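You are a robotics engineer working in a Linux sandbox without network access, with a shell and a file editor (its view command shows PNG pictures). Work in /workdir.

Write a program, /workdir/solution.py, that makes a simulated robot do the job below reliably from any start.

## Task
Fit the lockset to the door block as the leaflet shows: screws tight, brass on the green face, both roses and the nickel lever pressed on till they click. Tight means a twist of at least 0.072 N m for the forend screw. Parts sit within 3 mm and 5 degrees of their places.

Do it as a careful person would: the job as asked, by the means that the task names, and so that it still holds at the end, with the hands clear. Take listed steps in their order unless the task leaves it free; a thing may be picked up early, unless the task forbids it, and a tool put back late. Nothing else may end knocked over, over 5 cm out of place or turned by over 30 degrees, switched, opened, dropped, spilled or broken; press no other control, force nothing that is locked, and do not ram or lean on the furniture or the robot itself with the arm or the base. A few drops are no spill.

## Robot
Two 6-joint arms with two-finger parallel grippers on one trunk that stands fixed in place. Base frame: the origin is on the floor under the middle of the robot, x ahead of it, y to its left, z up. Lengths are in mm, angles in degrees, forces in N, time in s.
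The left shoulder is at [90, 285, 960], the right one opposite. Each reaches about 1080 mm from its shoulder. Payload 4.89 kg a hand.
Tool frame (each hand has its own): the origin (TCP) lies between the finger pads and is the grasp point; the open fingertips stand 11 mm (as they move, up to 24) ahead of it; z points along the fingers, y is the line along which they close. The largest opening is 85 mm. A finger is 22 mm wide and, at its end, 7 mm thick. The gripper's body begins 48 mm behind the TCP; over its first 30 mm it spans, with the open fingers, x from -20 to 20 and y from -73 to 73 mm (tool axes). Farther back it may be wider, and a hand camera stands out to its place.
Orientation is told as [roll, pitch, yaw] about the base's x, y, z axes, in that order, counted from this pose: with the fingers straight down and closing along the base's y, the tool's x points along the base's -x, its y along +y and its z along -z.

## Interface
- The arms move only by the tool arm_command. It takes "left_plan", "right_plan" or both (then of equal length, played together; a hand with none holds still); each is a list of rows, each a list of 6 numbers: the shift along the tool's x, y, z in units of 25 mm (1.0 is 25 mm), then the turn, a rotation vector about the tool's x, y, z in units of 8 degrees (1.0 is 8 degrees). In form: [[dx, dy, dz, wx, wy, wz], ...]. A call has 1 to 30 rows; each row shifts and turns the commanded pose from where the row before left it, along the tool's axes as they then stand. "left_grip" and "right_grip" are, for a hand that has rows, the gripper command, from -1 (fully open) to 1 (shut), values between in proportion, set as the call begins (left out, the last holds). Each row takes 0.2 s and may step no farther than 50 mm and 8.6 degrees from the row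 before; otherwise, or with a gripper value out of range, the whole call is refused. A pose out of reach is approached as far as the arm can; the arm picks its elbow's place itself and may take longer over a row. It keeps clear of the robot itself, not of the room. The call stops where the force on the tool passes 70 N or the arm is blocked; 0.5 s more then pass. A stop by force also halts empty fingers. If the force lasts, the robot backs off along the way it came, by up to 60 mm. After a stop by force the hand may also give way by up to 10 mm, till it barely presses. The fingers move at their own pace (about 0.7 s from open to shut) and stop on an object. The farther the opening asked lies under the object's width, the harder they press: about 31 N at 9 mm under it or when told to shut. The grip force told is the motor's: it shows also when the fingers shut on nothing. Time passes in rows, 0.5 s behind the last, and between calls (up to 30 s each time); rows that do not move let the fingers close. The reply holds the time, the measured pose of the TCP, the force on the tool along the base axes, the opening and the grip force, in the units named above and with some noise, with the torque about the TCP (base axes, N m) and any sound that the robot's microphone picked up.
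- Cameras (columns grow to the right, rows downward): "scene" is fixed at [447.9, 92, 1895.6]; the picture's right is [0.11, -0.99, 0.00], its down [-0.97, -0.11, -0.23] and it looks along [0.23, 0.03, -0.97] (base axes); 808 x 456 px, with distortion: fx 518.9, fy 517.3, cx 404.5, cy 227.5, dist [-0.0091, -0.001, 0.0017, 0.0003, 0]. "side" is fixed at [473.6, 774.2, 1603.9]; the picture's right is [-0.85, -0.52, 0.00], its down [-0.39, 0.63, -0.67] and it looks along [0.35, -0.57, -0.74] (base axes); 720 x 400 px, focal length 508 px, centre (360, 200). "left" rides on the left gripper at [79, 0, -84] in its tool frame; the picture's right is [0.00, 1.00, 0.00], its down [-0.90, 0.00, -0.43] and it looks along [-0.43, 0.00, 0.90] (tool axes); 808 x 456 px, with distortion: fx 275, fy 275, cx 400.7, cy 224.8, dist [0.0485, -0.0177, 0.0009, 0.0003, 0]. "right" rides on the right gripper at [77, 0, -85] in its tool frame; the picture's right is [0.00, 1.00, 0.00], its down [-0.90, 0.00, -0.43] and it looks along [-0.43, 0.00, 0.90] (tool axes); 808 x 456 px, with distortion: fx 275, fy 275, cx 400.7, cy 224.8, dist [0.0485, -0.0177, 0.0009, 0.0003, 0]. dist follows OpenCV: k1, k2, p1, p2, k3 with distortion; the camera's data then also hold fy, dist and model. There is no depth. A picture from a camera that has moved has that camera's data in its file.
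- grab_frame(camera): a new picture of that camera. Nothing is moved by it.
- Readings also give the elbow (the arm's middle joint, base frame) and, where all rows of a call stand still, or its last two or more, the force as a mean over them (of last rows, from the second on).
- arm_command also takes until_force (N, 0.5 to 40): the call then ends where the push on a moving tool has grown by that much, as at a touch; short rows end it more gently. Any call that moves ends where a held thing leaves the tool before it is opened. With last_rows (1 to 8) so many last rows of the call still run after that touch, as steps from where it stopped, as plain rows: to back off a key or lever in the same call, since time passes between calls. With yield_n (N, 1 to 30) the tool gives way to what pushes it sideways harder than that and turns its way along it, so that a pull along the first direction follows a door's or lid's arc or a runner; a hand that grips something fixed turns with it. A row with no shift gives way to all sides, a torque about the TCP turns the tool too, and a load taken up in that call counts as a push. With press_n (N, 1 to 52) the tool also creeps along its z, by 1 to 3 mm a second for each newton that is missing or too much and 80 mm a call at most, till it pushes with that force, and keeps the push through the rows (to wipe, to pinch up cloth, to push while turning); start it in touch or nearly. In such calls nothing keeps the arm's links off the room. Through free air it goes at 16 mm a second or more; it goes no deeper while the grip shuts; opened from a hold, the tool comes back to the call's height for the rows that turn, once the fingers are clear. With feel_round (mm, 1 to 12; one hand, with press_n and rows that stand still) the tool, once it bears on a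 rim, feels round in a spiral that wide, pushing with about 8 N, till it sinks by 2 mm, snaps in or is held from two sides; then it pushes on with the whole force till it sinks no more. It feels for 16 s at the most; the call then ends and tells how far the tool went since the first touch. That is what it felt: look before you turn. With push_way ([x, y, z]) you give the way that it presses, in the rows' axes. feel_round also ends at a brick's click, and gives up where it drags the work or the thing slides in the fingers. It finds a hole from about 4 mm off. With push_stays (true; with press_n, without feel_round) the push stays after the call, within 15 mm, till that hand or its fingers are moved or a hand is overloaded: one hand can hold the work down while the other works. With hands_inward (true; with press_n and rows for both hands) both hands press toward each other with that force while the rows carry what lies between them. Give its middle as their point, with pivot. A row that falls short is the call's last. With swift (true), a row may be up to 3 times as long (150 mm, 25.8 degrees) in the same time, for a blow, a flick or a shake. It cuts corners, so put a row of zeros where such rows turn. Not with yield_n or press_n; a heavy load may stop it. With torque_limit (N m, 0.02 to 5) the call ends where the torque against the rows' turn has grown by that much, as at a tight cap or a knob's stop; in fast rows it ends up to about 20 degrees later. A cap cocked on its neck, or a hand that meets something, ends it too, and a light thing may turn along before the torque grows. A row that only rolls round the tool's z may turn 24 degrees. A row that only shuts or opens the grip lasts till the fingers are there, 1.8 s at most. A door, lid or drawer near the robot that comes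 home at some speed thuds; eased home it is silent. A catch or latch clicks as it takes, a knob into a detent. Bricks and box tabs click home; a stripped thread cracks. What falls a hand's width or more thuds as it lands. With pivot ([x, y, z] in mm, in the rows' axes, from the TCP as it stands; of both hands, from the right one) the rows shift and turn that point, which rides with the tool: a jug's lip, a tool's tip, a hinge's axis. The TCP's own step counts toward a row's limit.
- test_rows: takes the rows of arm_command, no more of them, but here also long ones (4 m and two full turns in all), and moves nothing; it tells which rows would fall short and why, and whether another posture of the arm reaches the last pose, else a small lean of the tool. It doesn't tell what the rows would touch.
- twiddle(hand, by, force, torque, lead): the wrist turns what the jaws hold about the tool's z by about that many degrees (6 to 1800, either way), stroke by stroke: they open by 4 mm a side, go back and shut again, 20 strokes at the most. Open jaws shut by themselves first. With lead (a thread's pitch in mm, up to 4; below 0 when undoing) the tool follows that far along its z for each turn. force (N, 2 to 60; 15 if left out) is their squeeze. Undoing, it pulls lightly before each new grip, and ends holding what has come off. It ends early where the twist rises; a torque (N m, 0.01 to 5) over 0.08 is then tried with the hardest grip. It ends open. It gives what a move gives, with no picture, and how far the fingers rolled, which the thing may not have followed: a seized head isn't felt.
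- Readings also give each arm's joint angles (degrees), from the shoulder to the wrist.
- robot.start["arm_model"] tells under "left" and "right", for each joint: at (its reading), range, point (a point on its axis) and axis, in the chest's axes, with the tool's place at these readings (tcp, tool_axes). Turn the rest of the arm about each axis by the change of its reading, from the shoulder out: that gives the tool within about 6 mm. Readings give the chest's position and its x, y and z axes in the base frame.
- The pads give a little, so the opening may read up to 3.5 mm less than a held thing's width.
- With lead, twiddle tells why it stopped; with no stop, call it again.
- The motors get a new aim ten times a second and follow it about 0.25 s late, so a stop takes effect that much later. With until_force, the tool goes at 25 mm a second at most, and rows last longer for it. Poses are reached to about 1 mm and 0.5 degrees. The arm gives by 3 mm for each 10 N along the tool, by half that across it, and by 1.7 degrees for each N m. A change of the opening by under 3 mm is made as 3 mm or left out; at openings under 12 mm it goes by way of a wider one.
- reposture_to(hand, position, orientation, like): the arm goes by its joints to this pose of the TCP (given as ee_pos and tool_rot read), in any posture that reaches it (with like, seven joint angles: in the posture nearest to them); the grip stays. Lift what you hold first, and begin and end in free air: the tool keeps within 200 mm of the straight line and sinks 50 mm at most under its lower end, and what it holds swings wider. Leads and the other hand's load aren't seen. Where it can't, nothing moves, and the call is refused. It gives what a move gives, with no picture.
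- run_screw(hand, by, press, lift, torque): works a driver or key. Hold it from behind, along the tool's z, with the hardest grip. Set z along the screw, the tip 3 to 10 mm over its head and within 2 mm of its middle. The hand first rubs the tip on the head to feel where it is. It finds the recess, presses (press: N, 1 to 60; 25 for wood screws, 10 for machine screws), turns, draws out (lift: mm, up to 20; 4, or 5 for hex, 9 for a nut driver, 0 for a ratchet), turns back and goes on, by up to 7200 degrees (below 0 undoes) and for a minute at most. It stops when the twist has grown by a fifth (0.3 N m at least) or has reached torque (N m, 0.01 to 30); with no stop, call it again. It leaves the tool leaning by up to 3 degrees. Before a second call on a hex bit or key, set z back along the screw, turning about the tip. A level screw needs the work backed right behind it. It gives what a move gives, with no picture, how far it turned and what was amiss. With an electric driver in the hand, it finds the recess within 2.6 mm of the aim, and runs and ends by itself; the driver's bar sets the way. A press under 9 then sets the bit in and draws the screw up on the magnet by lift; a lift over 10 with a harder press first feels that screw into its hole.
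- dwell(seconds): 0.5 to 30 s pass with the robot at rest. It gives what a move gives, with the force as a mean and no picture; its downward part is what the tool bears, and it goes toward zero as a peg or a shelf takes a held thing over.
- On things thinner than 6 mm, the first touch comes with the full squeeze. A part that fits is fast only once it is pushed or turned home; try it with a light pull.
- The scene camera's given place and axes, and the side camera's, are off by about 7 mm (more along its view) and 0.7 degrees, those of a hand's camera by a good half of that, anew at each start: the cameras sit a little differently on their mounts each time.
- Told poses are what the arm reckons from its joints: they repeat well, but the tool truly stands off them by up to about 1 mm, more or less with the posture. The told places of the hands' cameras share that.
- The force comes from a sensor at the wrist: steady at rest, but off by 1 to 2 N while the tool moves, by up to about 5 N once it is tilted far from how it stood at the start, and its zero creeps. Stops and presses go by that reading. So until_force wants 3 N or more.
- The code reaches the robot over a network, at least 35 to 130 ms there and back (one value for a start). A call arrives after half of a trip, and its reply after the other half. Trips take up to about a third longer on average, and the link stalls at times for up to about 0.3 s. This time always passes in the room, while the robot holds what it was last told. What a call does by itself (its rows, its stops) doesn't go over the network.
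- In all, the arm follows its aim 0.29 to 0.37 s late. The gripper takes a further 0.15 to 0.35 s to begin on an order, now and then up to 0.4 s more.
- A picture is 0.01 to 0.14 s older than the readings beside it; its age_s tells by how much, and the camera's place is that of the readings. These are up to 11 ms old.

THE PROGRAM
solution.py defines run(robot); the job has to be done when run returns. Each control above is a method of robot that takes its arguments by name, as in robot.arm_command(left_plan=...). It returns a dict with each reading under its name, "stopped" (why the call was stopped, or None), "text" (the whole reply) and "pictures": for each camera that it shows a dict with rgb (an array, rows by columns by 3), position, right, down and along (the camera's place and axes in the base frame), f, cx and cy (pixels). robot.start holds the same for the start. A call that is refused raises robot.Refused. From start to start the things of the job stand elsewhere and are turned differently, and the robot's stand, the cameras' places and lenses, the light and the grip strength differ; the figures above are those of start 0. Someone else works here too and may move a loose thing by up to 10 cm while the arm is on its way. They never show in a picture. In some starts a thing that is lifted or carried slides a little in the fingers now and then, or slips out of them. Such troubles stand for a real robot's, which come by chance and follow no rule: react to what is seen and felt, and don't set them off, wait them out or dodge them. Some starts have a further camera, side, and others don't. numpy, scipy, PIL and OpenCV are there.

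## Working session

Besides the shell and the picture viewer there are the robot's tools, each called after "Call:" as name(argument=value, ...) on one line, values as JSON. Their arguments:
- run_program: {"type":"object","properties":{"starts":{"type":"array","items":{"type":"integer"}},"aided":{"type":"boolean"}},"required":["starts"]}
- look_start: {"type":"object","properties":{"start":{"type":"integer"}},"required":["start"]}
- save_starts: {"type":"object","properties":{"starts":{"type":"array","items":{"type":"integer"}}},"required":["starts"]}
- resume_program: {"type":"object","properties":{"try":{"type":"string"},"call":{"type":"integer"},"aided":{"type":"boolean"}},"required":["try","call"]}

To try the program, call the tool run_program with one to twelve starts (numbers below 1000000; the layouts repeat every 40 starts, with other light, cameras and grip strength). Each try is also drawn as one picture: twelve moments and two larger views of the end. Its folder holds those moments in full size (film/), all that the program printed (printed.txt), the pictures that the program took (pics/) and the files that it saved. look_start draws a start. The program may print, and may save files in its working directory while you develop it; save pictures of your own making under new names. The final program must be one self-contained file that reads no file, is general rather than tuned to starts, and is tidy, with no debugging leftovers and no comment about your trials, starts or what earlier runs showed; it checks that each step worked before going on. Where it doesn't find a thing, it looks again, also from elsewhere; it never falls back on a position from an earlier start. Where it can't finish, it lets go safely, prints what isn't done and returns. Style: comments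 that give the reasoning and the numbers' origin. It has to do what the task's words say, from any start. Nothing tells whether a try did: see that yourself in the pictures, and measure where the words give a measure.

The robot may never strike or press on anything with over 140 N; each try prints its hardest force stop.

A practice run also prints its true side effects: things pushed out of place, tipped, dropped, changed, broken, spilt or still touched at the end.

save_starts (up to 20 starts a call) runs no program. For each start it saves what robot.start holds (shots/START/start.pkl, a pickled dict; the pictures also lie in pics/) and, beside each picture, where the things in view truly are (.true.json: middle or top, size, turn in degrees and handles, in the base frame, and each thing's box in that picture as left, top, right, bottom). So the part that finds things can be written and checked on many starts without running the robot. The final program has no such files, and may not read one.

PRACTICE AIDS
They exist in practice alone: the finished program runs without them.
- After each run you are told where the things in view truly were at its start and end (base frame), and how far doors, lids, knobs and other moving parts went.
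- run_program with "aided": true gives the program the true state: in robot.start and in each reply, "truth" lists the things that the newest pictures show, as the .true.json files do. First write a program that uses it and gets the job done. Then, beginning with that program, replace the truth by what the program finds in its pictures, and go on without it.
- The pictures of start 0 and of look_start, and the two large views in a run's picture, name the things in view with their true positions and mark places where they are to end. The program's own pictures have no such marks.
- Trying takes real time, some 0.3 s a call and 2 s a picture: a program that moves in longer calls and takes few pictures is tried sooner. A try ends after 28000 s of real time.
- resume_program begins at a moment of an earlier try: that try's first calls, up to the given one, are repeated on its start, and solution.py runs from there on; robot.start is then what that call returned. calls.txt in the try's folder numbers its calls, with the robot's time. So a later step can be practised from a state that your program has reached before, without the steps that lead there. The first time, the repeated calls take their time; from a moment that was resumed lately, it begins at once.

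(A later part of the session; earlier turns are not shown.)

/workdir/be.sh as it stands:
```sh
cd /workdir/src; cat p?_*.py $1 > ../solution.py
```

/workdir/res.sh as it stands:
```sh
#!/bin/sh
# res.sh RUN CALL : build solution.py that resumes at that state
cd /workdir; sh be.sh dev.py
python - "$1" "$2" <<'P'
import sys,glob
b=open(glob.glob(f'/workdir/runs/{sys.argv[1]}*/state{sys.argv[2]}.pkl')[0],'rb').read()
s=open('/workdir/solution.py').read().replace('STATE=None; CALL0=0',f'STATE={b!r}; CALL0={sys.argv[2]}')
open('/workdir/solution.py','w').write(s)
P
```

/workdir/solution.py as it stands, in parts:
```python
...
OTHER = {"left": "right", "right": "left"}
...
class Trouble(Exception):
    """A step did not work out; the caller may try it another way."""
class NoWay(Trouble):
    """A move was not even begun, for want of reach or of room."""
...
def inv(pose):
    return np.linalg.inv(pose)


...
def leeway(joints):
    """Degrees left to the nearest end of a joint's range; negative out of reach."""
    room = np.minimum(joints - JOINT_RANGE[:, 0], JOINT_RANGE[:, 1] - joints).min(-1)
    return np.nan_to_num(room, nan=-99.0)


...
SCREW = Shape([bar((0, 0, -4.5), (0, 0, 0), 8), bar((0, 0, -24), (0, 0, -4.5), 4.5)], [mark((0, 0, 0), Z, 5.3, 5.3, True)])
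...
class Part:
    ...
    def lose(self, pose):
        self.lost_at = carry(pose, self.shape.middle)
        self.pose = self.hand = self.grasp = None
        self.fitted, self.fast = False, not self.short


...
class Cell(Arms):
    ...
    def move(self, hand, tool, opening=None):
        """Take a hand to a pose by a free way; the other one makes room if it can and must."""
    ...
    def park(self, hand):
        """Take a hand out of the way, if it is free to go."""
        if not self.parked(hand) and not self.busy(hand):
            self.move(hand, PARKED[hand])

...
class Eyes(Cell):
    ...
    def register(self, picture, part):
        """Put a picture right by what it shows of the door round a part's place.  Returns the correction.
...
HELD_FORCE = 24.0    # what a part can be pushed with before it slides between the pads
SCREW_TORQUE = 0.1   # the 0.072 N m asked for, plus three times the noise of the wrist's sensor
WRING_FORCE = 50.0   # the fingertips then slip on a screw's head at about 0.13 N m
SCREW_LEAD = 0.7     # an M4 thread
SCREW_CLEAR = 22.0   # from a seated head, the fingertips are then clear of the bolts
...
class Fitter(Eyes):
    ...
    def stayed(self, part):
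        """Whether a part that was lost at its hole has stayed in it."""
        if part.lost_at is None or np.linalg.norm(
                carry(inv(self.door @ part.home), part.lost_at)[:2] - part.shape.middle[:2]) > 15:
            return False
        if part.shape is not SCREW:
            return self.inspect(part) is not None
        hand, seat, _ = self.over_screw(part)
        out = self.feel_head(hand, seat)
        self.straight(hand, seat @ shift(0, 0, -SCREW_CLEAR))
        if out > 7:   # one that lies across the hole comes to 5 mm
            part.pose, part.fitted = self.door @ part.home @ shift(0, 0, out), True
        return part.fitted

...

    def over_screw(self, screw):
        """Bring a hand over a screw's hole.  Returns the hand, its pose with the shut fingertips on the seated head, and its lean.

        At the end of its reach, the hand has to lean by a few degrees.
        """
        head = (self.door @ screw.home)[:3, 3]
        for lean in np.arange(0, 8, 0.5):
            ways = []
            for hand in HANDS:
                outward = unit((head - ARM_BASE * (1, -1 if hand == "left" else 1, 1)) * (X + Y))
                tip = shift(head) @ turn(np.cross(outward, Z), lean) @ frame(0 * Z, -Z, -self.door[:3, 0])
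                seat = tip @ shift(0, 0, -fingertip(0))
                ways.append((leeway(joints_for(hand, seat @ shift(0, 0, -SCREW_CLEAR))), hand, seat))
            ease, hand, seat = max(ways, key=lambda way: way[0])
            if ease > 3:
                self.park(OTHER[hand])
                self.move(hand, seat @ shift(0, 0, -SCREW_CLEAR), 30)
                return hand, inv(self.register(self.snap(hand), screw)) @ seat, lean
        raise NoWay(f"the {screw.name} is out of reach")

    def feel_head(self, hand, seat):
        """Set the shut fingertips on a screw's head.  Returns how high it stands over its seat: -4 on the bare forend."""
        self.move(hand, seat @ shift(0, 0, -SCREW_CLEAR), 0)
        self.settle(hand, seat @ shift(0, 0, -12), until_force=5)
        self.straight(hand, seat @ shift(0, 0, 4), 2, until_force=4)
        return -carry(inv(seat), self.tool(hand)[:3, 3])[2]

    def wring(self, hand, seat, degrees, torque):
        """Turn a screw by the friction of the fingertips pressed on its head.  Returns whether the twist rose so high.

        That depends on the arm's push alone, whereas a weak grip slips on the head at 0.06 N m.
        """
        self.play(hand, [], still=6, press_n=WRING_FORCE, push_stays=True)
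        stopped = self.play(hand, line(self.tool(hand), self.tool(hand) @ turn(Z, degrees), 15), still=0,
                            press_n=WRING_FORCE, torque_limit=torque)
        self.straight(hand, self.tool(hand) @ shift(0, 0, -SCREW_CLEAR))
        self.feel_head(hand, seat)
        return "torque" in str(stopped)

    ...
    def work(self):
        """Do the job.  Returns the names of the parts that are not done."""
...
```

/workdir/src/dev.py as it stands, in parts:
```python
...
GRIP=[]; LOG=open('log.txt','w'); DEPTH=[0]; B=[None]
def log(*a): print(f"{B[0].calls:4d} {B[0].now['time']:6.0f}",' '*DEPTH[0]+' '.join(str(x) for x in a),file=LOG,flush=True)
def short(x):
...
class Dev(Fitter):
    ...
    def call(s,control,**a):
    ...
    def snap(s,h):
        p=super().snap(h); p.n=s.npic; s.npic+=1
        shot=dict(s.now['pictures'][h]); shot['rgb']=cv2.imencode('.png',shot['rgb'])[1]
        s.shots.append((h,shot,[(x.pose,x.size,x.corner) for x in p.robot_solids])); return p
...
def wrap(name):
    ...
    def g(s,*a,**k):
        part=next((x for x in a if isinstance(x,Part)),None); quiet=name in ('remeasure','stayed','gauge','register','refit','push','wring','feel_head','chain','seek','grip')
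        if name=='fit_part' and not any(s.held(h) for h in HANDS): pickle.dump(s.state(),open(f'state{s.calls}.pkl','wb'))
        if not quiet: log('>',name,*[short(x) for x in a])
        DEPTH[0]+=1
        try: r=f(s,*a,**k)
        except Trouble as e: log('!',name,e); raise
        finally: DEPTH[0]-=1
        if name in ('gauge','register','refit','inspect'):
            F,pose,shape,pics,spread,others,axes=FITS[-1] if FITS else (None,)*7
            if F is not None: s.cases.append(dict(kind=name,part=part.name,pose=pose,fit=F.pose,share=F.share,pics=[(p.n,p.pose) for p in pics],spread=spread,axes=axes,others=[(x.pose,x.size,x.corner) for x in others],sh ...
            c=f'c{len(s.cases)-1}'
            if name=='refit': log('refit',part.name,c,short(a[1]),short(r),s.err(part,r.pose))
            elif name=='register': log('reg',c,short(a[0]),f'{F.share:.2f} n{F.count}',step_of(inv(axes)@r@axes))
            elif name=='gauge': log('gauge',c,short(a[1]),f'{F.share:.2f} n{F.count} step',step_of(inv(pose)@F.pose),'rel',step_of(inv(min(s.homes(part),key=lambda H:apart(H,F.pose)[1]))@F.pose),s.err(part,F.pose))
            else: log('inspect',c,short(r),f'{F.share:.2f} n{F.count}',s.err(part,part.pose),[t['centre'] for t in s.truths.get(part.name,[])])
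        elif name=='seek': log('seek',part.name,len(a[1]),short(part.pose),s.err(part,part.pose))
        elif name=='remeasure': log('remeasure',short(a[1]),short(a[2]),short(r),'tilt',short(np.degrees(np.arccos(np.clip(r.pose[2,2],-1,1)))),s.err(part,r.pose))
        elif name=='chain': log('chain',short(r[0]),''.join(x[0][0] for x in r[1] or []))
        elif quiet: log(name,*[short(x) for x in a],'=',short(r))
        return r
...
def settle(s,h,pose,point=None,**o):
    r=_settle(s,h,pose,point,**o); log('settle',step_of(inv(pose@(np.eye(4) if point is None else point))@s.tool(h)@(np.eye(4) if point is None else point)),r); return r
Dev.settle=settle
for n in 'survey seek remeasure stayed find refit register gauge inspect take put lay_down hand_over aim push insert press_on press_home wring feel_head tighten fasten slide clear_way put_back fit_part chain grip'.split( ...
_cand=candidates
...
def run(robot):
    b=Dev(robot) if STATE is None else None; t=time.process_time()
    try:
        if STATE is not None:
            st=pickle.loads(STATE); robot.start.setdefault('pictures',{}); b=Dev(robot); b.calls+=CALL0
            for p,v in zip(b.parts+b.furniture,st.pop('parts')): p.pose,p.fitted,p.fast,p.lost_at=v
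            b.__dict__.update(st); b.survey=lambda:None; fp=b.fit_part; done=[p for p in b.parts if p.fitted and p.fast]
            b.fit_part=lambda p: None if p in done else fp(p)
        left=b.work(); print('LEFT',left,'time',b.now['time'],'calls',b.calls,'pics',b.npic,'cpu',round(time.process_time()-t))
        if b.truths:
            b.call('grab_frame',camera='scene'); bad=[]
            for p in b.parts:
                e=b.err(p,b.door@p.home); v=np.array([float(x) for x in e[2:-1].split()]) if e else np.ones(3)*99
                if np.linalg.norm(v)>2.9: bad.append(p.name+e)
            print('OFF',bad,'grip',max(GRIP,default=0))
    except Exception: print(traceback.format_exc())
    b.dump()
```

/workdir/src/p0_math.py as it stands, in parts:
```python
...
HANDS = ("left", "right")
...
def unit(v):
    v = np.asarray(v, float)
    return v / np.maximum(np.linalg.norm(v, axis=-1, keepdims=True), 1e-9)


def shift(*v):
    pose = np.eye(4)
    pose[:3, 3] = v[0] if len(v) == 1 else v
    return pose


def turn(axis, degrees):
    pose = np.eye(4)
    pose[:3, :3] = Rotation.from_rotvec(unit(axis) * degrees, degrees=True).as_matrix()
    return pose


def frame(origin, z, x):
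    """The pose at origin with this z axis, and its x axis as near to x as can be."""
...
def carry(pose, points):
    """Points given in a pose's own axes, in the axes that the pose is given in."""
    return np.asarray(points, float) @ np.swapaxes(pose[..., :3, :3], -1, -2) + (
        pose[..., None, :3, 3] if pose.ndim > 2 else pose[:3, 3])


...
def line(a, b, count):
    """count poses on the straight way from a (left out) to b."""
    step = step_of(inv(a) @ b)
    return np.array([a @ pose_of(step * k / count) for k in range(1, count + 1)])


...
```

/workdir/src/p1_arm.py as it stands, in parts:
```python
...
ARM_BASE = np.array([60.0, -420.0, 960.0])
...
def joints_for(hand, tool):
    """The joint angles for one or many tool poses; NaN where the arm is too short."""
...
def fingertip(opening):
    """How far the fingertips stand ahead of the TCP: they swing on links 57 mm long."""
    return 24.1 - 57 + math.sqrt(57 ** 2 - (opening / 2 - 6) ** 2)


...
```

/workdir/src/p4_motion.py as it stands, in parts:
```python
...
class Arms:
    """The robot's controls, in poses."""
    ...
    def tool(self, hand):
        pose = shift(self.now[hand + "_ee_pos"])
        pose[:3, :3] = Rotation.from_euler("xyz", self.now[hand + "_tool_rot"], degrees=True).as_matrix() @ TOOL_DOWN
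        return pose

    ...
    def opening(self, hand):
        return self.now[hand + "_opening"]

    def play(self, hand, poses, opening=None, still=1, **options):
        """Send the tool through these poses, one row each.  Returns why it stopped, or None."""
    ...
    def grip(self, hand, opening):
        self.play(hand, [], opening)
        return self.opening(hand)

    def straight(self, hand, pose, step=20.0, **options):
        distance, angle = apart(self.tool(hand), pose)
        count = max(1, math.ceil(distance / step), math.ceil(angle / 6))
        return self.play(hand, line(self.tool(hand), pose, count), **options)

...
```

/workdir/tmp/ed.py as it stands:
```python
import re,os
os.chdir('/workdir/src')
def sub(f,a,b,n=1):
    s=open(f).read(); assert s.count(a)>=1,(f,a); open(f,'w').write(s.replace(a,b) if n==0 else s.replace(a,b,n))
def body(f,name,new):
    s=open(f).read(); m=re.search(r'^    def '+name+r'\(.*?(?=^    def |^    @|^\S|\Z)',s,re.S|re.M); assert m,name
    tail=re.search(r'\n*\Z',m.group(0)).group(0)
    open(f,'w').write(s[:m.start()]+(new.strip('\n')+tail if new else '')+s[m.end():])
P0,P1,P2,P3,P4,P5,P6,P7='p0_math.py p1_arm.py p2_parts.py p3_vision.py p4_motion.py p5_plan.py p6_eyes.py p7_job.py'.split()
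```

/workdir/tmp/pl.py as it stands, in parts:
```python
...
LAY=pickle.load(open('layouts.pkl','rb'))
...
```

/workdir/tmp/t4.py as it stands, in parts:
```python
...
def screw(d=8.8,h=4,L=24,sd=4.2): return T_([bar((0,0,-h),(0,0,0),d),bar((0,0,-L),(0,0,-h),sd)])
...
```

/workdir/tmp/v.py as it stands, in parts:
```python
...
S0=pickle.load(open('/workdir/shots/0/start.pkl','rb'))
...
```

```bash
cd /workdir; grep -E "rolled|> tighten" runs/037_start1/log.txt | cut -c1-170 | head; cat > src/e_t.py <<'E'
np.set_printoptions(precision=1,suppress=True,linewidth=200)
def run(robot):
    a=Arms(robot); h=min(HANDS,key=lambda h:a.tool(h)[2,3])
    def tr():
        r=a.call('grab_frame',camera=h)
        return [t for t in r['truth'] if 'forend screw' in t['name'] and t['centre'][2]>800][0]
    yaw=lambda: tr()['yaw']
    head=np.r_[a.tool(h)[:2,3],903.5]; outward=unit((head-ARM_BASE*(1,-1 if h=='left' else 1,1))*(X+Y)); side=np.cross(Z,outward)
    T0=frame(head,-Z,-X)@shift(0,0,-fingertip(0))
    def up(): 
        a.straight(h,shift(0,0,20)@a.tool(h)); a.straight(h,shift(0,0,20)@T0,opening=30)
    def tw(by,**k):
        a.straight(h,shift(0,0,4)@T0,opening=18); a.settle(h,shift(0,0,-3)@T0,until_force=5)
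        r=a.call('twiddle',hand=h,by=by,lead=0.7*np.sign(by),**k); up(); return yaw()
    up(); y=seat0=tw(1500,force=15,torque=0.045); print(h,'seat',y)
    def loosen(y): return tw(-int((seat0+24-y)%360),force=40)
    for N,tilt,d,roll in ((45,3,14,0),(50,0,0,70),(30,0,0,70)):
        y0=loosen(y)
        seat=shift(head)@turn(np.cross(outward,Z),tilt)@frame(0*Z,-Z,-X)@shift(0,0,-fingertip(0))
        a.straight(h,seat@shift(0,0,-15),opening=0,still=3); a.settle(h,seat@shift(0,0,-6))
        F0=np.array(a.now[h+'_contact_force'])
        a.straight(h,seat@shift(0,0,4),2,until_force=4)
        a.play(h,[],still=6,press_n=N,push_stays=True); T=a.tool(h); F1=np.array(a.now[h+'_contact_force'])-F0
        st=a.play(h,line(T,shift(side*d)@T@turn(Z,roll),15),still=0,press_n=N); F2=np.array(a.now[h+'_contact_force'])-F0
        R=np.array([outward,side,Z])
        print(N,d,roll,'F1',R@F1,'F2',R@F2,'moved',R@(a.tool(h)[:3,3]-T[:3,3]),a.now[h+'_grip_force'],end=' ')
        up(); y=yaw(); print(y0,y)
    for depth in (3,2,3.7):
        y0=loosen(y); a.straight(h,shift(0,0,4)@T0,opening=18); a.settle(h,shift(0,0,-depth)@T0,until_force=5); a.grip(h,0); T=a.tool(h)
        a.play(h,line(T,T@turn(Z,80),10)); print('pinch',depth,T[2,3],a.opening(h),a.now[h+'_grip_force'],end=' '); a.grip(h,18); up(); y=yaw(); print(y0,y)
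E
sh be.sh e_t.py
```

```text
  79    200  > tighten far forend screw
  89    283   * r [ 837.9 -120.4  928.8] F [-0.3, -0.3, 0.4] T -0.01 op 14.7 fingers rolled: 900.0 | strokes: 7
  96    354   * r [ 837.5 -121.1  926.7] F [-0.4, 0.0, 0.7] T -0.02 op 14.7 fingers rolled: 900.0 | strokes: 7
 104    403   * r [ 838.  -120.9  925.4] F [-0.2, -0.4, -0.1] T -0.03 op 15.7 fingers rolled: 373.0 | strokes: 5 | stopped: the twist at the wrist rose to the torque aske
 111    421   * r [ 837.7 -121.   925.4] F [-0.2, -0.4, 0.2] T -0.02 op 14.3 fingers rolled: 120.0 | strokes: 2
 120    452   * r [ 837.2 -120.9  926.2] F [0.1, 0.2, -0.1] T -0.02 op 14.7 fingers rolled: 46.0 | strokes: 2 | stopped: the twist at the wrist rose to the torque asked f
 127    471   * r [ 837.7 -121.1  925.7] F [-0.4, -0.6, -0.2] T -0.02 op 14.3 fingers rolled: 120.0 | strokes: 2
 134    505   * r [ 838.3 -121.1  925.3] F [-0.4, -0.1, 0.6] T -0.02 op 14.3 fingers rolled: 41.0 | strokes: 2 | stopped: the twist at the wrist rose to the torque asked 
 141    526   * r [ 837.9 -120.8  925. ] F [-0.4, 0.0, 0.1] T -0.03 op 14.7 fingers rolled: 120.0 | strokes: 2
 148    566   * r [ 837.8 -120.6  925.3] F [-0.3, -0.6, -0.2] T -0.03 op 14.7 fingers rolled: 141.0 | strokes: 4 | stopped: the twist at the wrist rose to the torque aske
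```

Call:
resume_program(try="044_start4", call=131, aided=true)

```text
start 4: the program ran to its end; ended at 630 s after 96 calls; force stops 0; side effects: none; picture: runs/048_start4/film.png
truly, at the start (base frame, mm): mortise lock middle [866.0, 225.0, 780.0], turned -91.0 degrees; brass lever middle [731.0, 344.0, 729.0], turned 1.0 degrees; thumbturn cylinder middle [769.0, -13.0, 757.0], turned -140.0 degrees; forend screw middle [621.0, 19.0, 723.0], turned -110.0 degrees; forend screw middle [678.0, 180.0, 723.0], turned -161.0 degrees; brass rose middle [889.0, 355.0, 725.0], turned -175.0 degrees; nickel rose middle [601.0, -161.0, 725.0], turned 112.0 degrees; nickel lever middle [771.0, -196.0, 729.0], turned -113.0 degrees
truly, at the end (base frame, mm): mortise lock middle [770.0, 80.0, 869.0], turned -90.0 degrees; brass lever middle [731.0, 344.0, 729.0], turned 1.0 degrees; thumbturn cylinder middle [769.0, -13.0, 757.0], turned -140.0 degrees; forend screw middle [838.0, 80.0, 892.0], turned 80.0 degrees; forend screw middle [678.0, 180.0, 723.0], turned -161.0 degrees; brass rose middle [889.0, 355.0, 725.0], turned -175.0 degrees; nickel rose middle [601.0, -161.0, 725.0], turned 112.0 degrees; nickel lever middle [771.0, -196.0, 729.0], turned -113.0 degrees; electric cross screwdriver middle [982.0, -94.0, 879.0], turned -79.0 degrees; way bar (green end pushed in: it drives in; red: o middle [978.0, -95.0, 828.0], slid to 5.0 (shut -5.0, open 5.0); slotted block middle [866.0, 225.0, 742.0], turned -91.0 degrees; electric cross screwdriver shaft middle [983.0, -94.0, 775.0], turned to -0.0 degrees (shut 0.0, open 360.0); cross screwdriver middle [999.0, -176.0, 821.0], turned -79.0 degrees; drilled block middle [680.0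, -100.0, 729.0], turned -90.0 degrees; tool block middle [991.0, -136.0, 755.0], turned -79.0 degrees; leaflet middle [1105.0, 302.0, 853.0], turned -94.0 degrees
truly, parts that move: way bar (green end pushed in: it drives in; red: o slides from -5 (shut) to 5 (open) mm: 5 at the start, 5 to 5 on the way, 5 at the end; electric cross screwdriver shaft turns from 0 (shut) to 360 (open) degrees: -0 at the start, -0 to -0 on the way, -0 at the end
left seat 95.0
45 14 0 F1 [-10.8  -0.2  43. ] F2 [ -3.2 -17.2  43.7] moved [ 2.4  6.8 -0.1] 31.1 119.0 101.0
50 0 70 F1 [-8.4 -0.2 48.4] F2 [-4.6 -2.  49.2] moved [ 0.9 -1.  -0.3] 29.0 120.0 93.0
30 0 70 F1 [-3.9 -0.3 29.8] F2 [-1.1 -2.2 31.3] moved [ 0.6 -1.2 -0.1] 28.6 119.0 98.0
pinch 3 924.6 8.9 39.0 120.0 81.0
pinch 2 925.7 0.0 29.0 98.0 100.0
pinch 3.7 924.1 8.9 38.3 119.0 80.0
```

Call:
resume_program(try="044_start3", call=109, aided=true)

```text
start 3: the program ran to its end; ended at 585 s after 95 calls; force stops 0; side effects: none; picture: runs/049_start3/film.png
truly, at the start (base frame, mm): mortise lock middle [798.0, 259.0, 780.0], turned -79.0 degrees; brass lever middle [632.0, 318.0, 729.0], turned -9.0 degrees; thumbturn cylinder middle [764.0, -264.0, 757.0], turned -57.0 degrees; forend screw middle [770.0, -77.0, 723.0], turned -139.0 degrees; forend screw middle [883.0, -86.0, 723.0], turned -48.0 degrees; brass rose middle [804.0, 383.0, 725.0], turned 177.0 degrees; nickel rose middle [817.0, 119.0, 725.0], turned -117.0 degrees; nickel lever middle [580.0, -350.0, 729.0], turned -105.0 degrees; drilled block middle [630.0, -150.0, 729.0], turned -90.0 degrees
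truly, at the end (base frame, mm): mortise lock middle [720.0, 30.0, 869.0], turned -90.0 degrees; brass lever middle [632.0, 318.0, 729.0], turned -9.0 degrees; thumbturn cylinder middle [764.0, -264.0, 757.0], turned -57.0 degrees; forend screw middle [770.0, -77.0, 723.0], turned -139.0 degrees; forend screw middle [788.0, 30.0, 892.0], turned -147.0 degrees; brass rose middle [804.0, 383.0, 725.0], turned 177.0 degrees; nickel rose middle [817.0, 119.0, 725.0], turned -117.0 degrees; nickel lever middle [580.0, -350.0, 729.0], turned -105.0 degrees; slotted block middle [798.0, 259.0, 742.0], turned -79.0 degrees; drilled block middle [630.0, -150.0, 729.0], turned -90.0 degrees; electric cross screwdriver middle [937.0, -257.0, 879.0], turned -100.0 degrees; way bar (green end pushed in: it drives in; red: o middle [932.0, -256.0, 828.0], slid to 5.0 (shut -5.0, open 5.0); electric cross screwdriver shaft middle [937.0, -257.0, 775.0], turned to -0.0 degrees (shut 0.0, open 360.0); leaflet middle [1033.0, 282.0, 853.0], turned -99.0 degrees; cross screwdriver middle [924.0, -339.0, 821.0], turned -100.0 degrees; tool block middle [931.0, -299.0, 755.0], turned -100.0 degrees
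truly, parts that move: way bar (green end pushed in: it drives in; red: o slides from -5 (shut) to 5 (open) mm: 5 at the start, 5 to 5 on the way, 5 at the end; electric cross screwdriver shaft turns from 0 (shut) to 360 (open) degrees: -0 at the start, -0 to -0 on the way, -0 at the end
left seat -128.0
45 14 0 F1 [-13.6  -0.   42.5] F2 [ -5.5 -18.4  42.9] moved [2.2 5.2 0. ] 26.0 -104.0 -115.0
50 0 70 F1 [-10.3  -0.5  49.2] F2 [-5.5  0.  49.8] moved [1.3 0.  0.1] 25.8 -104.0 -149.0
30 0 70 F1 [-6.  -0.5 29.5] F2 [-0.1 -2.  30.6] moved [ 1.7 -0.4  0. ] 25.8 -148.0 -149.0
pinch 3 924.2 8.8 35.8 -148.0 -149.0
pinch 2 925.0 0.0 25.5 -148.0 -148.0
pinch 3.7 923.8 8.8 35.5 -147.0 -147.0
```

```bash
cd /workdir; python - <<'E'
s=open('src/e_t.py').read()
s=s[:s.index("    for N,tilt,d,roll")]+'''    for op in (5,6,7,8,9,10):
        y0=loosen(y); N=50; seat=T0
        a.straight(h,seat@shift(0,0,-15),opening=op,still=6); a.settle(h,seat@shift(0,0,-6)); o0=a.opening(h); g0=a.now[h+'_grip_force']
        F0=np.array(a.now[h+'_contact_force'])
        a.straight(h,seat@shift(0,0,4),2,until_force=4); z0=a.tool(h)[2,3]
        a.play(h,[],still=6,press_n=N,push_stays=True); T=a.tool(h); F1=np.array(a.now[h+'_contact_force'])-F0; o1=a.opening(h); g1=a.now[h+'_grip_force']
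        st=a.play(h,line(T,T@turn(Z,70),15),still=0,press_n=N); F2=np.array(a.now[h+'_contact_force'])-F0
        print(op,'open',o0,g0,'z',z0,T[2,3],o1,g1,'F1',F1,'F2',F2,'moved',(a.tool(h)[:3,3]-T[:3,3]),a.opening(h),a.now[h+'_grip_force'],end=' ')
        up(); y=yaw(); print(y0,y)
'''
open('src/e_t.py','w').write(s)
E
sh be.sh e_t.py
```

```text
(no output)
```

Call:
resume_program(try="044_start4", call=131, aided=true)

```text
start 4: the program ran to its end; ended at 649 s after 99 calls; force stops 1, the hardest at 70 N; side effects: none; picture: runs/050_start4/film.png
truly, at the start (base frame, mm): mortise lock middle [866.0, 225.0, 780.0], turned -91.0 degrees; brass lever middle [731.0, 344.0, 729.0], turned 1.0 degrees; thumbturn cylinder middle [769.0, -13.0, 757.0], turned -140.0 degrees; forend screw middle [621.0, 19.0, 723.0], turned -110.0 degrees; forend screw middle [678.0, 180.0, 723.0], turned -161.0 degrees; brass rose middle [889.0, 355.0, 725.0], turned -175.0 degrees; nickel rose middle [601.0, -161.0, 725.0], turned 112.0 degrees; nickel lever middle [771.0, -196.0, 729.0], turned -113.0 degrees
truly, at the end (base frame, mm): mortise lock middle [770.0, 80.0, 869.0], turned -90.0 degrees; brass lever middle [731.0, 344.0, 729.0], turned 1.0 degrees; thumbturn cylinder middle [769.0, -13.0, 757.0], turned -140.0 degrees; forend screw middle [838.0, 80.0, 892.0], turned 97.0 degrees; forend screw middle [678.0, 180.0, 723.0], turned -161.0 degrees; brass rose middle [889.0, 355.0, 725.0], turned -175.0 degrees; nickel rose middle [601.0, -161.0, 725.0], turned 112.0 degrees; nickel lever middle [771.0, -196.0, 729.0], turned -113.0 degrees; electric cross screwdriver middle [982.0, -94.0, 879.0], turned -79.0 degrees; slotted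 block middle [866.0, 225.0, 742.0], turned -91.0 degrees; way bar (green end pushed in: it drives in; red: o middle [978.0, -95.0, 828.0], slid to 5.0 (shut -5.0, open 5.0); electric cross screwdriver shaft middle [983.0, -94.0, 775.0], turned to -0.0 degrees (shut 0.0, open 360.0); drilled block middle [680.0, -100.0, 729.0], turned -90.0 degrees; cross screwdriver middle [999.0, -176.0, 821.0], turned -79.0 degrees; tool block middle [991.0, -136.0, 755.0], turned -79.0 degrees; leaflet middle [1105.0, 302.0, 853.0], turned -94.0 degrees
truly, parts that move: way bar (green end pushed in: it drives in; red: o slides from -5 (shut) to 5 (open) mm: 5 at the start, 5 to 5 on the way, 5 at the end; electric cross screwdriver shaft turns from 0 (shut) to 360 (open) degrees: -0 at the start, -0 to -0 on the way, -0 at the end
left seat 95.0
5 open 5.6 0.1 z 927.7 927.2 0.0 8.1 F1 [-6.9  2.9 48.2] F2 [-6.1 -0.3 49.4] moved [ 0.1 -1.5 -0.2] 0.0 8.1 119.0 92.0
6 open 5.6 0.0 z 928.0 927.1 0.0 21.0 F1 [-7.   2.4 48.7] F2 [-6.4  0.4 49.7] moved [ 1.  -1.6  0.1] 0.0 20.2 119.0 93.0
7 open 7.6 0.1 z 927.3 923.9 8.9 19.4 F1 [-4.2  0.8  3.1] F2 [-8.4  2.5 48.2] moved [ 0.3 -0.6 -0.1] 8.9 19.2 119.0 85.0
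8 open 7.6 0.1 z 927.8 923.7 8.9 25.8 F1 [-3.8 -1.  44.3] F2 [-3.1 -3.6 49.9] moved [ 0.3 -1.6  0.4] 8.9 24.5 119.0 86.0
9 open 9.6 0.0 z 924.1 923.9 9.2 3.2 F1 [-6.8  2.6 49.2] F2 [-3.8  0.1  3. ] moved [ 1.7 -2.2  0.4] 8.9 5.7 119.0 100.0
10 open 10.6 0.1 z 924.2 923.9 8.9 9.2 F1 [-6.9  3.3 48.5] F2 [-4.8  1.1 49.6] moved [ 1.3 -0.5  0.1] 8.9 7.0 119.0 97.0
```

```bash
cd /workdir; python - <<'E'
s=open('src/e_t.py').read()
s=s[:s.index("    for op in")]+'''    def pinchroll(step,n,**k):
        a.straight(h,shift(0,0,4)@T0@turn(Z,-75),opening=18); a.settle(h,shift(0,0,-3.3)@T0@turn(Z,-75),until_force=5); a.grip(h,0); T=a.tool(h); t0=a.now['time']
        a.play(h,line(T,T@turn(Z,step*n),n),**k); t1=a.now['time']; a.grip(h,18); up(); return yaw(),round(t1-t0,1)
    def tw2(by,**k):
        a.straight(h,shift(0,0,4)@T0,opening=18); a.settle(h,shift(0,0,-3.3)@T0,until_force=5); t0=a.now['time']
        r=a.call('twiddle',hand=h,by=by,**k); t1=a.now['time']; up(); return yaw(),r['fingers rolled'],r['strokes'],str(r['stopped'])[:25],round(t1-t0)
    print('tw .2',[tw2(360,force=60,torque=0.2) for _ in range(5)])
    print('fast',[pinchroll(23,7) for _ in range(3)])
    print('slow',[pinchroll(2.5,60) for _ in range(3)])
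    print('tw .1',[tw2(120,force=60,torque=t) for t in (0.1,0.1,0.11,0.11,0.12,0.12)])
'''
open('src/e_t.py','w').write(s)
E
sh be.sh e_t.py
```

```text
(no output)
```

Call:
resume_program(try="044_start4", call=131, aided=true)

```text
start 4: the program ran to its end; ended at 934 s after 130 calls; force stops 0; side effects: none; picture: runs/051_start4/film.png
truly, at the start (base frame, mm): mortise lock middle [866.0, 225.0, 780.0], turned -91.0 degrees; brass lever middle [731.0, 344.0, 729.0], turned 1.0 degrees; thumbturn cylinder middle [769.0, -13.0, 757.0], turned -140.0 degrees; forend screw middle [621.0, 19.0, 723.0], turned -110.0 degrees; forend screw middle [678.0, 180.0, 723.0], turned -161.0 degrees; brass rose middle [889.0, 355.0, 725.0], turned -175.0 degrees; nickel rose middle [601.0, -161.0, 725.0], turned 112.0 degrees; nickel lever middle [771.0, -196.0, 729.0], turned -113.0 degrees
truly, at the end (base frame, mm): mortise lock middle [770.0, 80.0, 869.0], turned -90.0 degrees; brass lever middle [731.0, 344.0, 729.0], turned 1.0 degrees; thumbturn cylinder middle [769.0, -13.0, 757.0], turned -140.0 degrees; forend screw middle [838.0, 80.0, 892.0], turned 62.0 degrees; forend screw middle [678.0, 180.0, 723.0], turned -161.0 degrees; brass rose middle [889.0, 355.0, 725.0], turned -175.0 degrees; nickel rose middle [601.0, -161.0, 725.0], turned 112.0 degrees; nickel lever middle [771.0, -196.0, 729.0], turned -113.0 degrees; electric cross screwdriver middle [982.0, -94.0, 879.0], turned -79.0 degrees; way bar (green end pushed in: it drives in; red: o middle [978.0, -95.0, 828.0], slid to 5.0 (shut -5.0, open 5.0); slotted block middle [866.0, 225.0, 742.0], turned -91.0 degrees; electric cross screwdriver shaft middle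 [983.0, -94.0, 775.0], turned to -0.0 degrees (shut 0.0, open 360.0); cross screwdriver middle [999.0, -176.0, 821.0], turned -79.0 degrees; drilled block middle [680.0, -100.0, 729.0], turned -90.0 degrees; tool block middle [991.0, -136.0, 755.0], turned -79.0 degrees; leaflet middle [1105.0, 302.0, 853.0], turned -94.0 degrees
truly, parts that move: way bar (green end pushed in: it drives in; red: o slides from -5 (shut) to 5 (open) mm: 5 at the start, 5 to 5 on the way, 5 at the end; electric cross screwdriver shaft turns from 0 (shut) to 360 (open) degrees: -0 at the start, -0 to -0 on the way, -0 at the end
left seat 95.0
tw .2 [(78.0, 360.0, 4, 'None', 34), (76.0, 360.0, 4, 'None', 32), (74.0, 360.0, 4, 'None', 32), (73.0, 360.0, 4, 'None', 32), (71.0, 360.0, 4, 'None', 33)]
fast [(71.0, 2.2), (70.0, 2.2), (70.0, 2.2)]
slow [(68.0, 14.1), (67.0, 14.2), (66.0, 14.2)]
tw .1 [(65.0, 88.0, 2, 'the twist at the wrist ro', 21), (64.0, 120.0, 2, 'None', 9), (64.0, 120.0, 2, 'None', 10), (63.0, 120.0, 2, 'None', 10), (63.0, 120.0, 3, 'None', 22), (62.0, 120.0, 3, 'None', 22)]
```

```bash
cd /workdir; awk '$1>=194 && $1<=206' runs/044_start14/log.txt | cut -c1-260; grep -c "hold nothing" runs/044_start*/log.txt; grep -B3 "hold nothing" runs/044_start4/log.txt | cut -c1-220 | head -12
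```

```text
 196    657     settle [ 0.   0.1  0.2  0.2 -0.1  0. ] None
 197    659     * r [838.1 -21.1 928.4] F [0.7, 0.0, 1.0] T 0.01 op 0.0 stopped in row 9 (right hand): TOUCH
 197    659    feel_head right [838.1 -21.2 928.8] = -0.4
 197    659   wring right [838.1 -21.2 928.8] 8 0.1 = False
 199    661   settle [-0.1  0.1 -0.2 -0.2  0.2  0.1] None
 200    664   * r [838.1 -21.8 929.6] F [-0.5, -2.7, 3.1] T -0.01 op 0.0 fingers rolled: 0.0 | strokes: 0 | stopped: the jaws are shut, and hold nothing
 201    665   * r [837.7 -21.  936.3] F [0.9, -0.1, 0.1] T 0.01 op 0.0 stopped in row 2 (right hand): the held thing left the tool; the commanded pose is now the measured one
 203    668    settle [ 0.   0.1  0.6 -0.1  0.3  0.1] None
 204    670    * r [837.7 -21.3 928.6] F [0.7, -0.3, 0.8] T 0.01 op 0.0 stopped in row 9 (right hand): TOUCH
 204    670   feel_head right [838.1 -21.2 928.8] = -0.2
 205    672    * r [837.2 -21.3 928.1] F [-6.2, -3.7, 48.1] T 0.01 op 0.0 
 206    678    * r [838.9 -21.  927.9] F [-3.7, -1.4, 49.1] T 0.05 op 0.0 
runs/044_start12/log.txt:0
runs/044_start14/log.txt:2
runs/044_start3/log.txt:0
runs/044_start4/log.txt:6
 264    775    feel_head left [838.2  80.4 928. ] = -0.3
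 264    775   wring left [838.2  80.4 928. ] 8 0.1 = False
 266    778   settle [-0.2 -0.1 -0.6  0.   0.3  0.3] None
 267    780   * l [838.4  80.4 927.6] F [0.3, 0.1, -0.4] T 0.02 op 0.0 fingers rolled: 0.0 | strokes: 0 | stopped: the jaws are shut, and hold nothing
--
 886   2598    feel_head left [701.9  80.1 928. ] = -0.3
 886   2598   wring left [701.9  80.1 928. ] 8 0.1 = False
 888   2600   settle [ 0.3  0.2 -0.7 -0.1 -0.5  0.1] None
 889   2603   * l [701.6  80.1 927.7] F [-0.6, -1.3, -1.4] T 0.0 op 0.0 fingers rolled: 0.0 | strokes: 0 | stopped: the jaws are shut, and hold nothing
--
1139   3254    feel_head left [701.8  80.2 928.2] = -0.7
1139   3254   wring left [701.8  80.2 928.2] 8 0.1 = False
```

```bash
cd /workdir/tmp; cat > t20.py <<'E'
from pl import *
print(S0['arm_model']['right'] if 0 else [(j['range']) for j in S0['arm_model']['right']['joints']] if 'joints' in S0['arm_model']['right'] else S0['arm_model']['right'])
for k,(D,T) in LAY.items():
    head=carry(D,(68,0,3.5)); out=[]
    for clear,q in ((22,13),(0,13),(0,8),(0,3)):
        for lean in np.arange(0,10,.25):
            b=[]
            for h in HANDS:
                o=unit((head-ARM_BASE*(1,-1 if h=='left' else 1,1))*(X+Y))
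                seat=shift(head)@turn(np.cross(o,Z),lean)@frame(0*Z,-Z,-D[:3,0])@shift(0,0,-24-clear)
                b.append(np.nan_to_num(joints_for(h,seat)[2]))
            if max(b)>q: break
        out.append(float(lean))
    if out[0] or max(b)<25: print(k,head,out,max(b))
E
python t20.py
```

```text
{'at': [15.02, 5.88, 0.0, 92.62, 98.63, 90.0, 14.98], 'range': [[-170.0, 170.0], [-95.0, 112.0], [0.0, 0.0], [2.0, 164.0], [-66.0, 273.0], [-170.0, 170.0], [-175.0, 175.0]], 'point': [[60.0, -420.0, 0.0], [24.2, -286.7, 0.0], [24.2, -286.7, 0.0], [100.2, -402.0, 422.8], [474.7, -301.5, 364.8], [441.8, -178.8, 364.8], [538.6, -152.9, 265.1]], 'axis': [[0.0, 0.0, 1.0], [-0.2591, 0.9658, 0.0], [0.0, 0.0, 0.0], [-0.2591, 0.9658, 0.0], [0.2591, -0.9658, 0.0], [-0.9658, -0.2591, -0.0023], [0.0022, 0.0006, -1.0]], 'slides': [False, False, False, False, False, False, False], 'tcp': [538.9, -152.8, 123.0], 'tool_axes': [[-1.0, -0.0007, -0.0022], [-0.0007, 1.0, 0.0006], [0.0022, 0.0006, -1.0]]}
8 [888.46  29.91 903.44] [5.0, 4.25, 3.75, 3.25] 4.015778230525857
23 [888.  -19.6 903.5] [5.75, 5.25, 4.5, 4.25] 6.891890252464186
29 [888.   80.4 903.5] [1.25, 0.25, 0.0, 0.0] 12.270741718992767
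34 [860.97  29.17 903.56] [0.75, 0.0, 0.0, 0.0] 16.33681933027474
```

```bash
cd /workdir; cat > tmp/e8.py <<'E'
from ed import *
sub(P7,'''SCREW_TORQUE = 0.1   # the 0.072 N m asked for, plus three times the noise of the wrist's sensor
WRING_FORCE = 50.0   # the fingertips then slip on a screw's head at about 0.13 N m
''','''SCREW_TORQUE = 0.09  # the 0.072 N m asked for, plus twice the noise of the wrist's sensor
SCREW_LIMIT = 0.18   # a twist that the thread bears without harm
WRING_FORCE = 50.0   # near the most that press_n gives
HEAD_DEPTH = 3.4     # the head is 4 mm high, and the pads slip off the dome that is its upper half
''')
body(P7,'over_screw','''
    def over_screw(self, screw):
        """Bring a hand over a screw's hole.  Returns the hand, and its pose with the shut fingertips on the seated head.

        At the end of its reach the hand leans about its closing line, and has the head near the pads' lower corner.
        """
        head = (self.door @ screw.home)[:3, 3]
        for lean in np.arange(0, 10, 0.5):
            ways = []
            for hand in HANDS:
                inward = (ARM_BASE * (1, -1 if hand == "left" else 1, 1) - head) * (X + Y)
                seat = frame(head, -Z, inward) @ turn(Y, -lean) @ shift(-min(2 * lean, 7), 0, -fingertip(0))
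                poses = np.r_[self.arc(seat, -8), [seat @ shift(0, 0, -SCREW_CLEAR)]]
                ways.append((leeway(joints_for(hand, poses)).min(), hand, seat))
            ease, hand, seat = max(ways, key=lambda way: way[0])
            if ease > 1:
                self.park(OTHER[hand])
                self.move(hand, seat @ shift(0, 0, -SCREW_CLEAR), 30)
                return hand, inv(self.register(self.snap(hand), screw)) @ seat
        raise NoWay(f"the {screw.name} is out of reach")

    @staticmethod
    def arc(seat, depth):
        """The tool's poses, 8 degrees apart, in one clockwise stroke about a screw.  A leaning hand makes a short one."""
        lean = math.degrees(math.acos(min(-seat[2, 2], 1)))
        head, half = shift(carry(seat, (min(2 * lean, 7), 0, fingertip(0)))), 72 if lean < 1.2 else 32
        return np.array([head @ turn(Z, angle) @ inv(head) @ seat @ shift(0, 0, depth) for angle in range(half, -half - 1, -8)])
''')
body(P7,'tighten','''
    def ratchet(self, hand, seat, out, degrees, torque, lead=0.0):
        """Turn a screw between the fingers, stroke by stroke.  Returns whether the twist rose so high.

        Its head stands out over its seat by so much at first.
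        """
        depth, stopped = HEAD_DEPTH - out, None
        self.straight(hand, seat @ shift(0, 0, -out - 2), opening=15)
        self.settle(hand, seat @ shift(0, 0, depth), until_force=5)
        while degrees > 0 and not stopped:
            arc = self.arc(seat, depth)
            self.straight(hand, arc[0], opening=15)
            if not 7 < self.grip(hand, 0) < 11:
                break
            stopped = self.play(hand, arc[1:], torque_limit=torque)
            self.grip(hand, 15)
            degrees, depth = degrees - 8 * len(arc[1:]), depth + lead * 8 * len(arc[1:]) / 360
        self.straight(hand, self.tool(hand) @ shift(0, 0, -8), opening=15)
        return "torque" in str(stopped)

    def tighten(self, screw):
        """Run a screw in between the fingers until its head is down, and go on until its twist is felt to be enough."""
        hand, seat = self.over_screw(screw)
        out = self.feel_head(hand, seat)
        for _ in range(8):
            if out < -2 or screw.fast:
                break
            stiff = self.ratchet(hand, seat, out, 800, SCREW_TORQUE, SCREW_LEAD)
            before, out = out, self.feel_head(hand, seat)
            if -2 < out < 1.3 and (stiff or out > before - 0.5):
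                # The pads slip at little more than the twist asked for, but each stroke gains a little even so.
                self.ratchet(hand, seat, out, 1400, SCREW_LIMIT)
                screw.fast = self.ratchet(hand, seat, out, 140, SCREW_TORQUE)
                out = self.feel_head(hand, seat)
                if not screw.fast:
                    self.wring(hand, seat, 50, SCREW_LIMIT)
                    screw.fast = self.wring(hand, seat, 8, SCREW_TORQUE)
        self.straight(hand, seat @ shift(0, 0, -SCREW_CLEAR))
        screw.pose = self.door @ screw.home @ shift(0, 0, 0 if screw.fast else out)
        if out < -2:
            screw.lose(screw.pose)
        if not screw.fast:
            raise Trouble(f"the {screw.name} " + ("does not get tight" if screw.fitted else "is not in its hole"))
''')
sub(P7,"hand, seat, _ = self.over_screw(part)","hand, seat = self.over_screw(part)")
sub(P7,'''        That depends on the arm's push alone, whereas a weak grip slips on the head at 0.06 N m.
''','''        That draws on the arm's push, and so may do what a weak grip cannot.
''')
sub('dev.py',"press_home wring feel_head","press_home wring ratchet feel_head")
sub('dev.py',"'push','wring',","'push','wring','ratchet',")
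sub('dev.py',"""        elif name=='chain':""","""        elif name in ('ratchet','wring'):
            T=s.robot.grab_frame(camera=a[0]).get('truth',[]); s.calls+=1; log(name,*[short(x) for x in a[2:]],'=',r,'g',max(GRIP[-6:]),[t['yaw'] for t in T if 'forend screw' in t['name'] and np.linalg.norm(np.subtract(t['centre'],a[1][:3,3]))<60])
        elif name=='chain':""")
E
cd tmp; python e8.py; cd ..; python - <<'E'
exec(open('/workdir/tmp/v.py').read().split('import os')[0])
for lean in (0,6):
    seat = frame((800,0,900), -Z, -X) @ turn(Y, -lean) @ shift(-min(2 * lean, 7), 0, -fingertip(0)); print(seat.round(2), carry(seat,[(11,0,24.1),(-11,0,24.1)]).round(2))
E
sh res.sh 044_start4 77; python - <<'E'
s=open('/workdir/solution.py').read()
s=s.replace("left=b.work();","b.parts[:]=b.parts; fp2=b.fit_part; b.fit_part=lambda p: fp2(p) if p.shape is SCREW else None; left=b.work();")
open('/workdir/solution.py','w').write(s)
E
```

```text
[[ -1.     0.     0.   800.  ]
 [  0.     1.     0.     0.  ]
 [  0.     0.    -1.   923.78]
 [  0.     0.     0.     1.  ]] [[789.     0.   899.68]
 [811.     0.   899.68]]
[[-9.9000e-01  0.0000e+00  1.0000e-01  8.0448e+02]
 [ 0.0000e+00  1.0000e+00  0.0000e+00  0.0000e+00]
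 [-1.0000e-01  0.0000e+00 -9.9000e-01  9.2438e+02]
 [ 0.0000e+00  0.0000e+00  0.0000e+00  1.0000e+00]] [[796.06   0.   899.27]
 [817.93   0.   901.57]]
```

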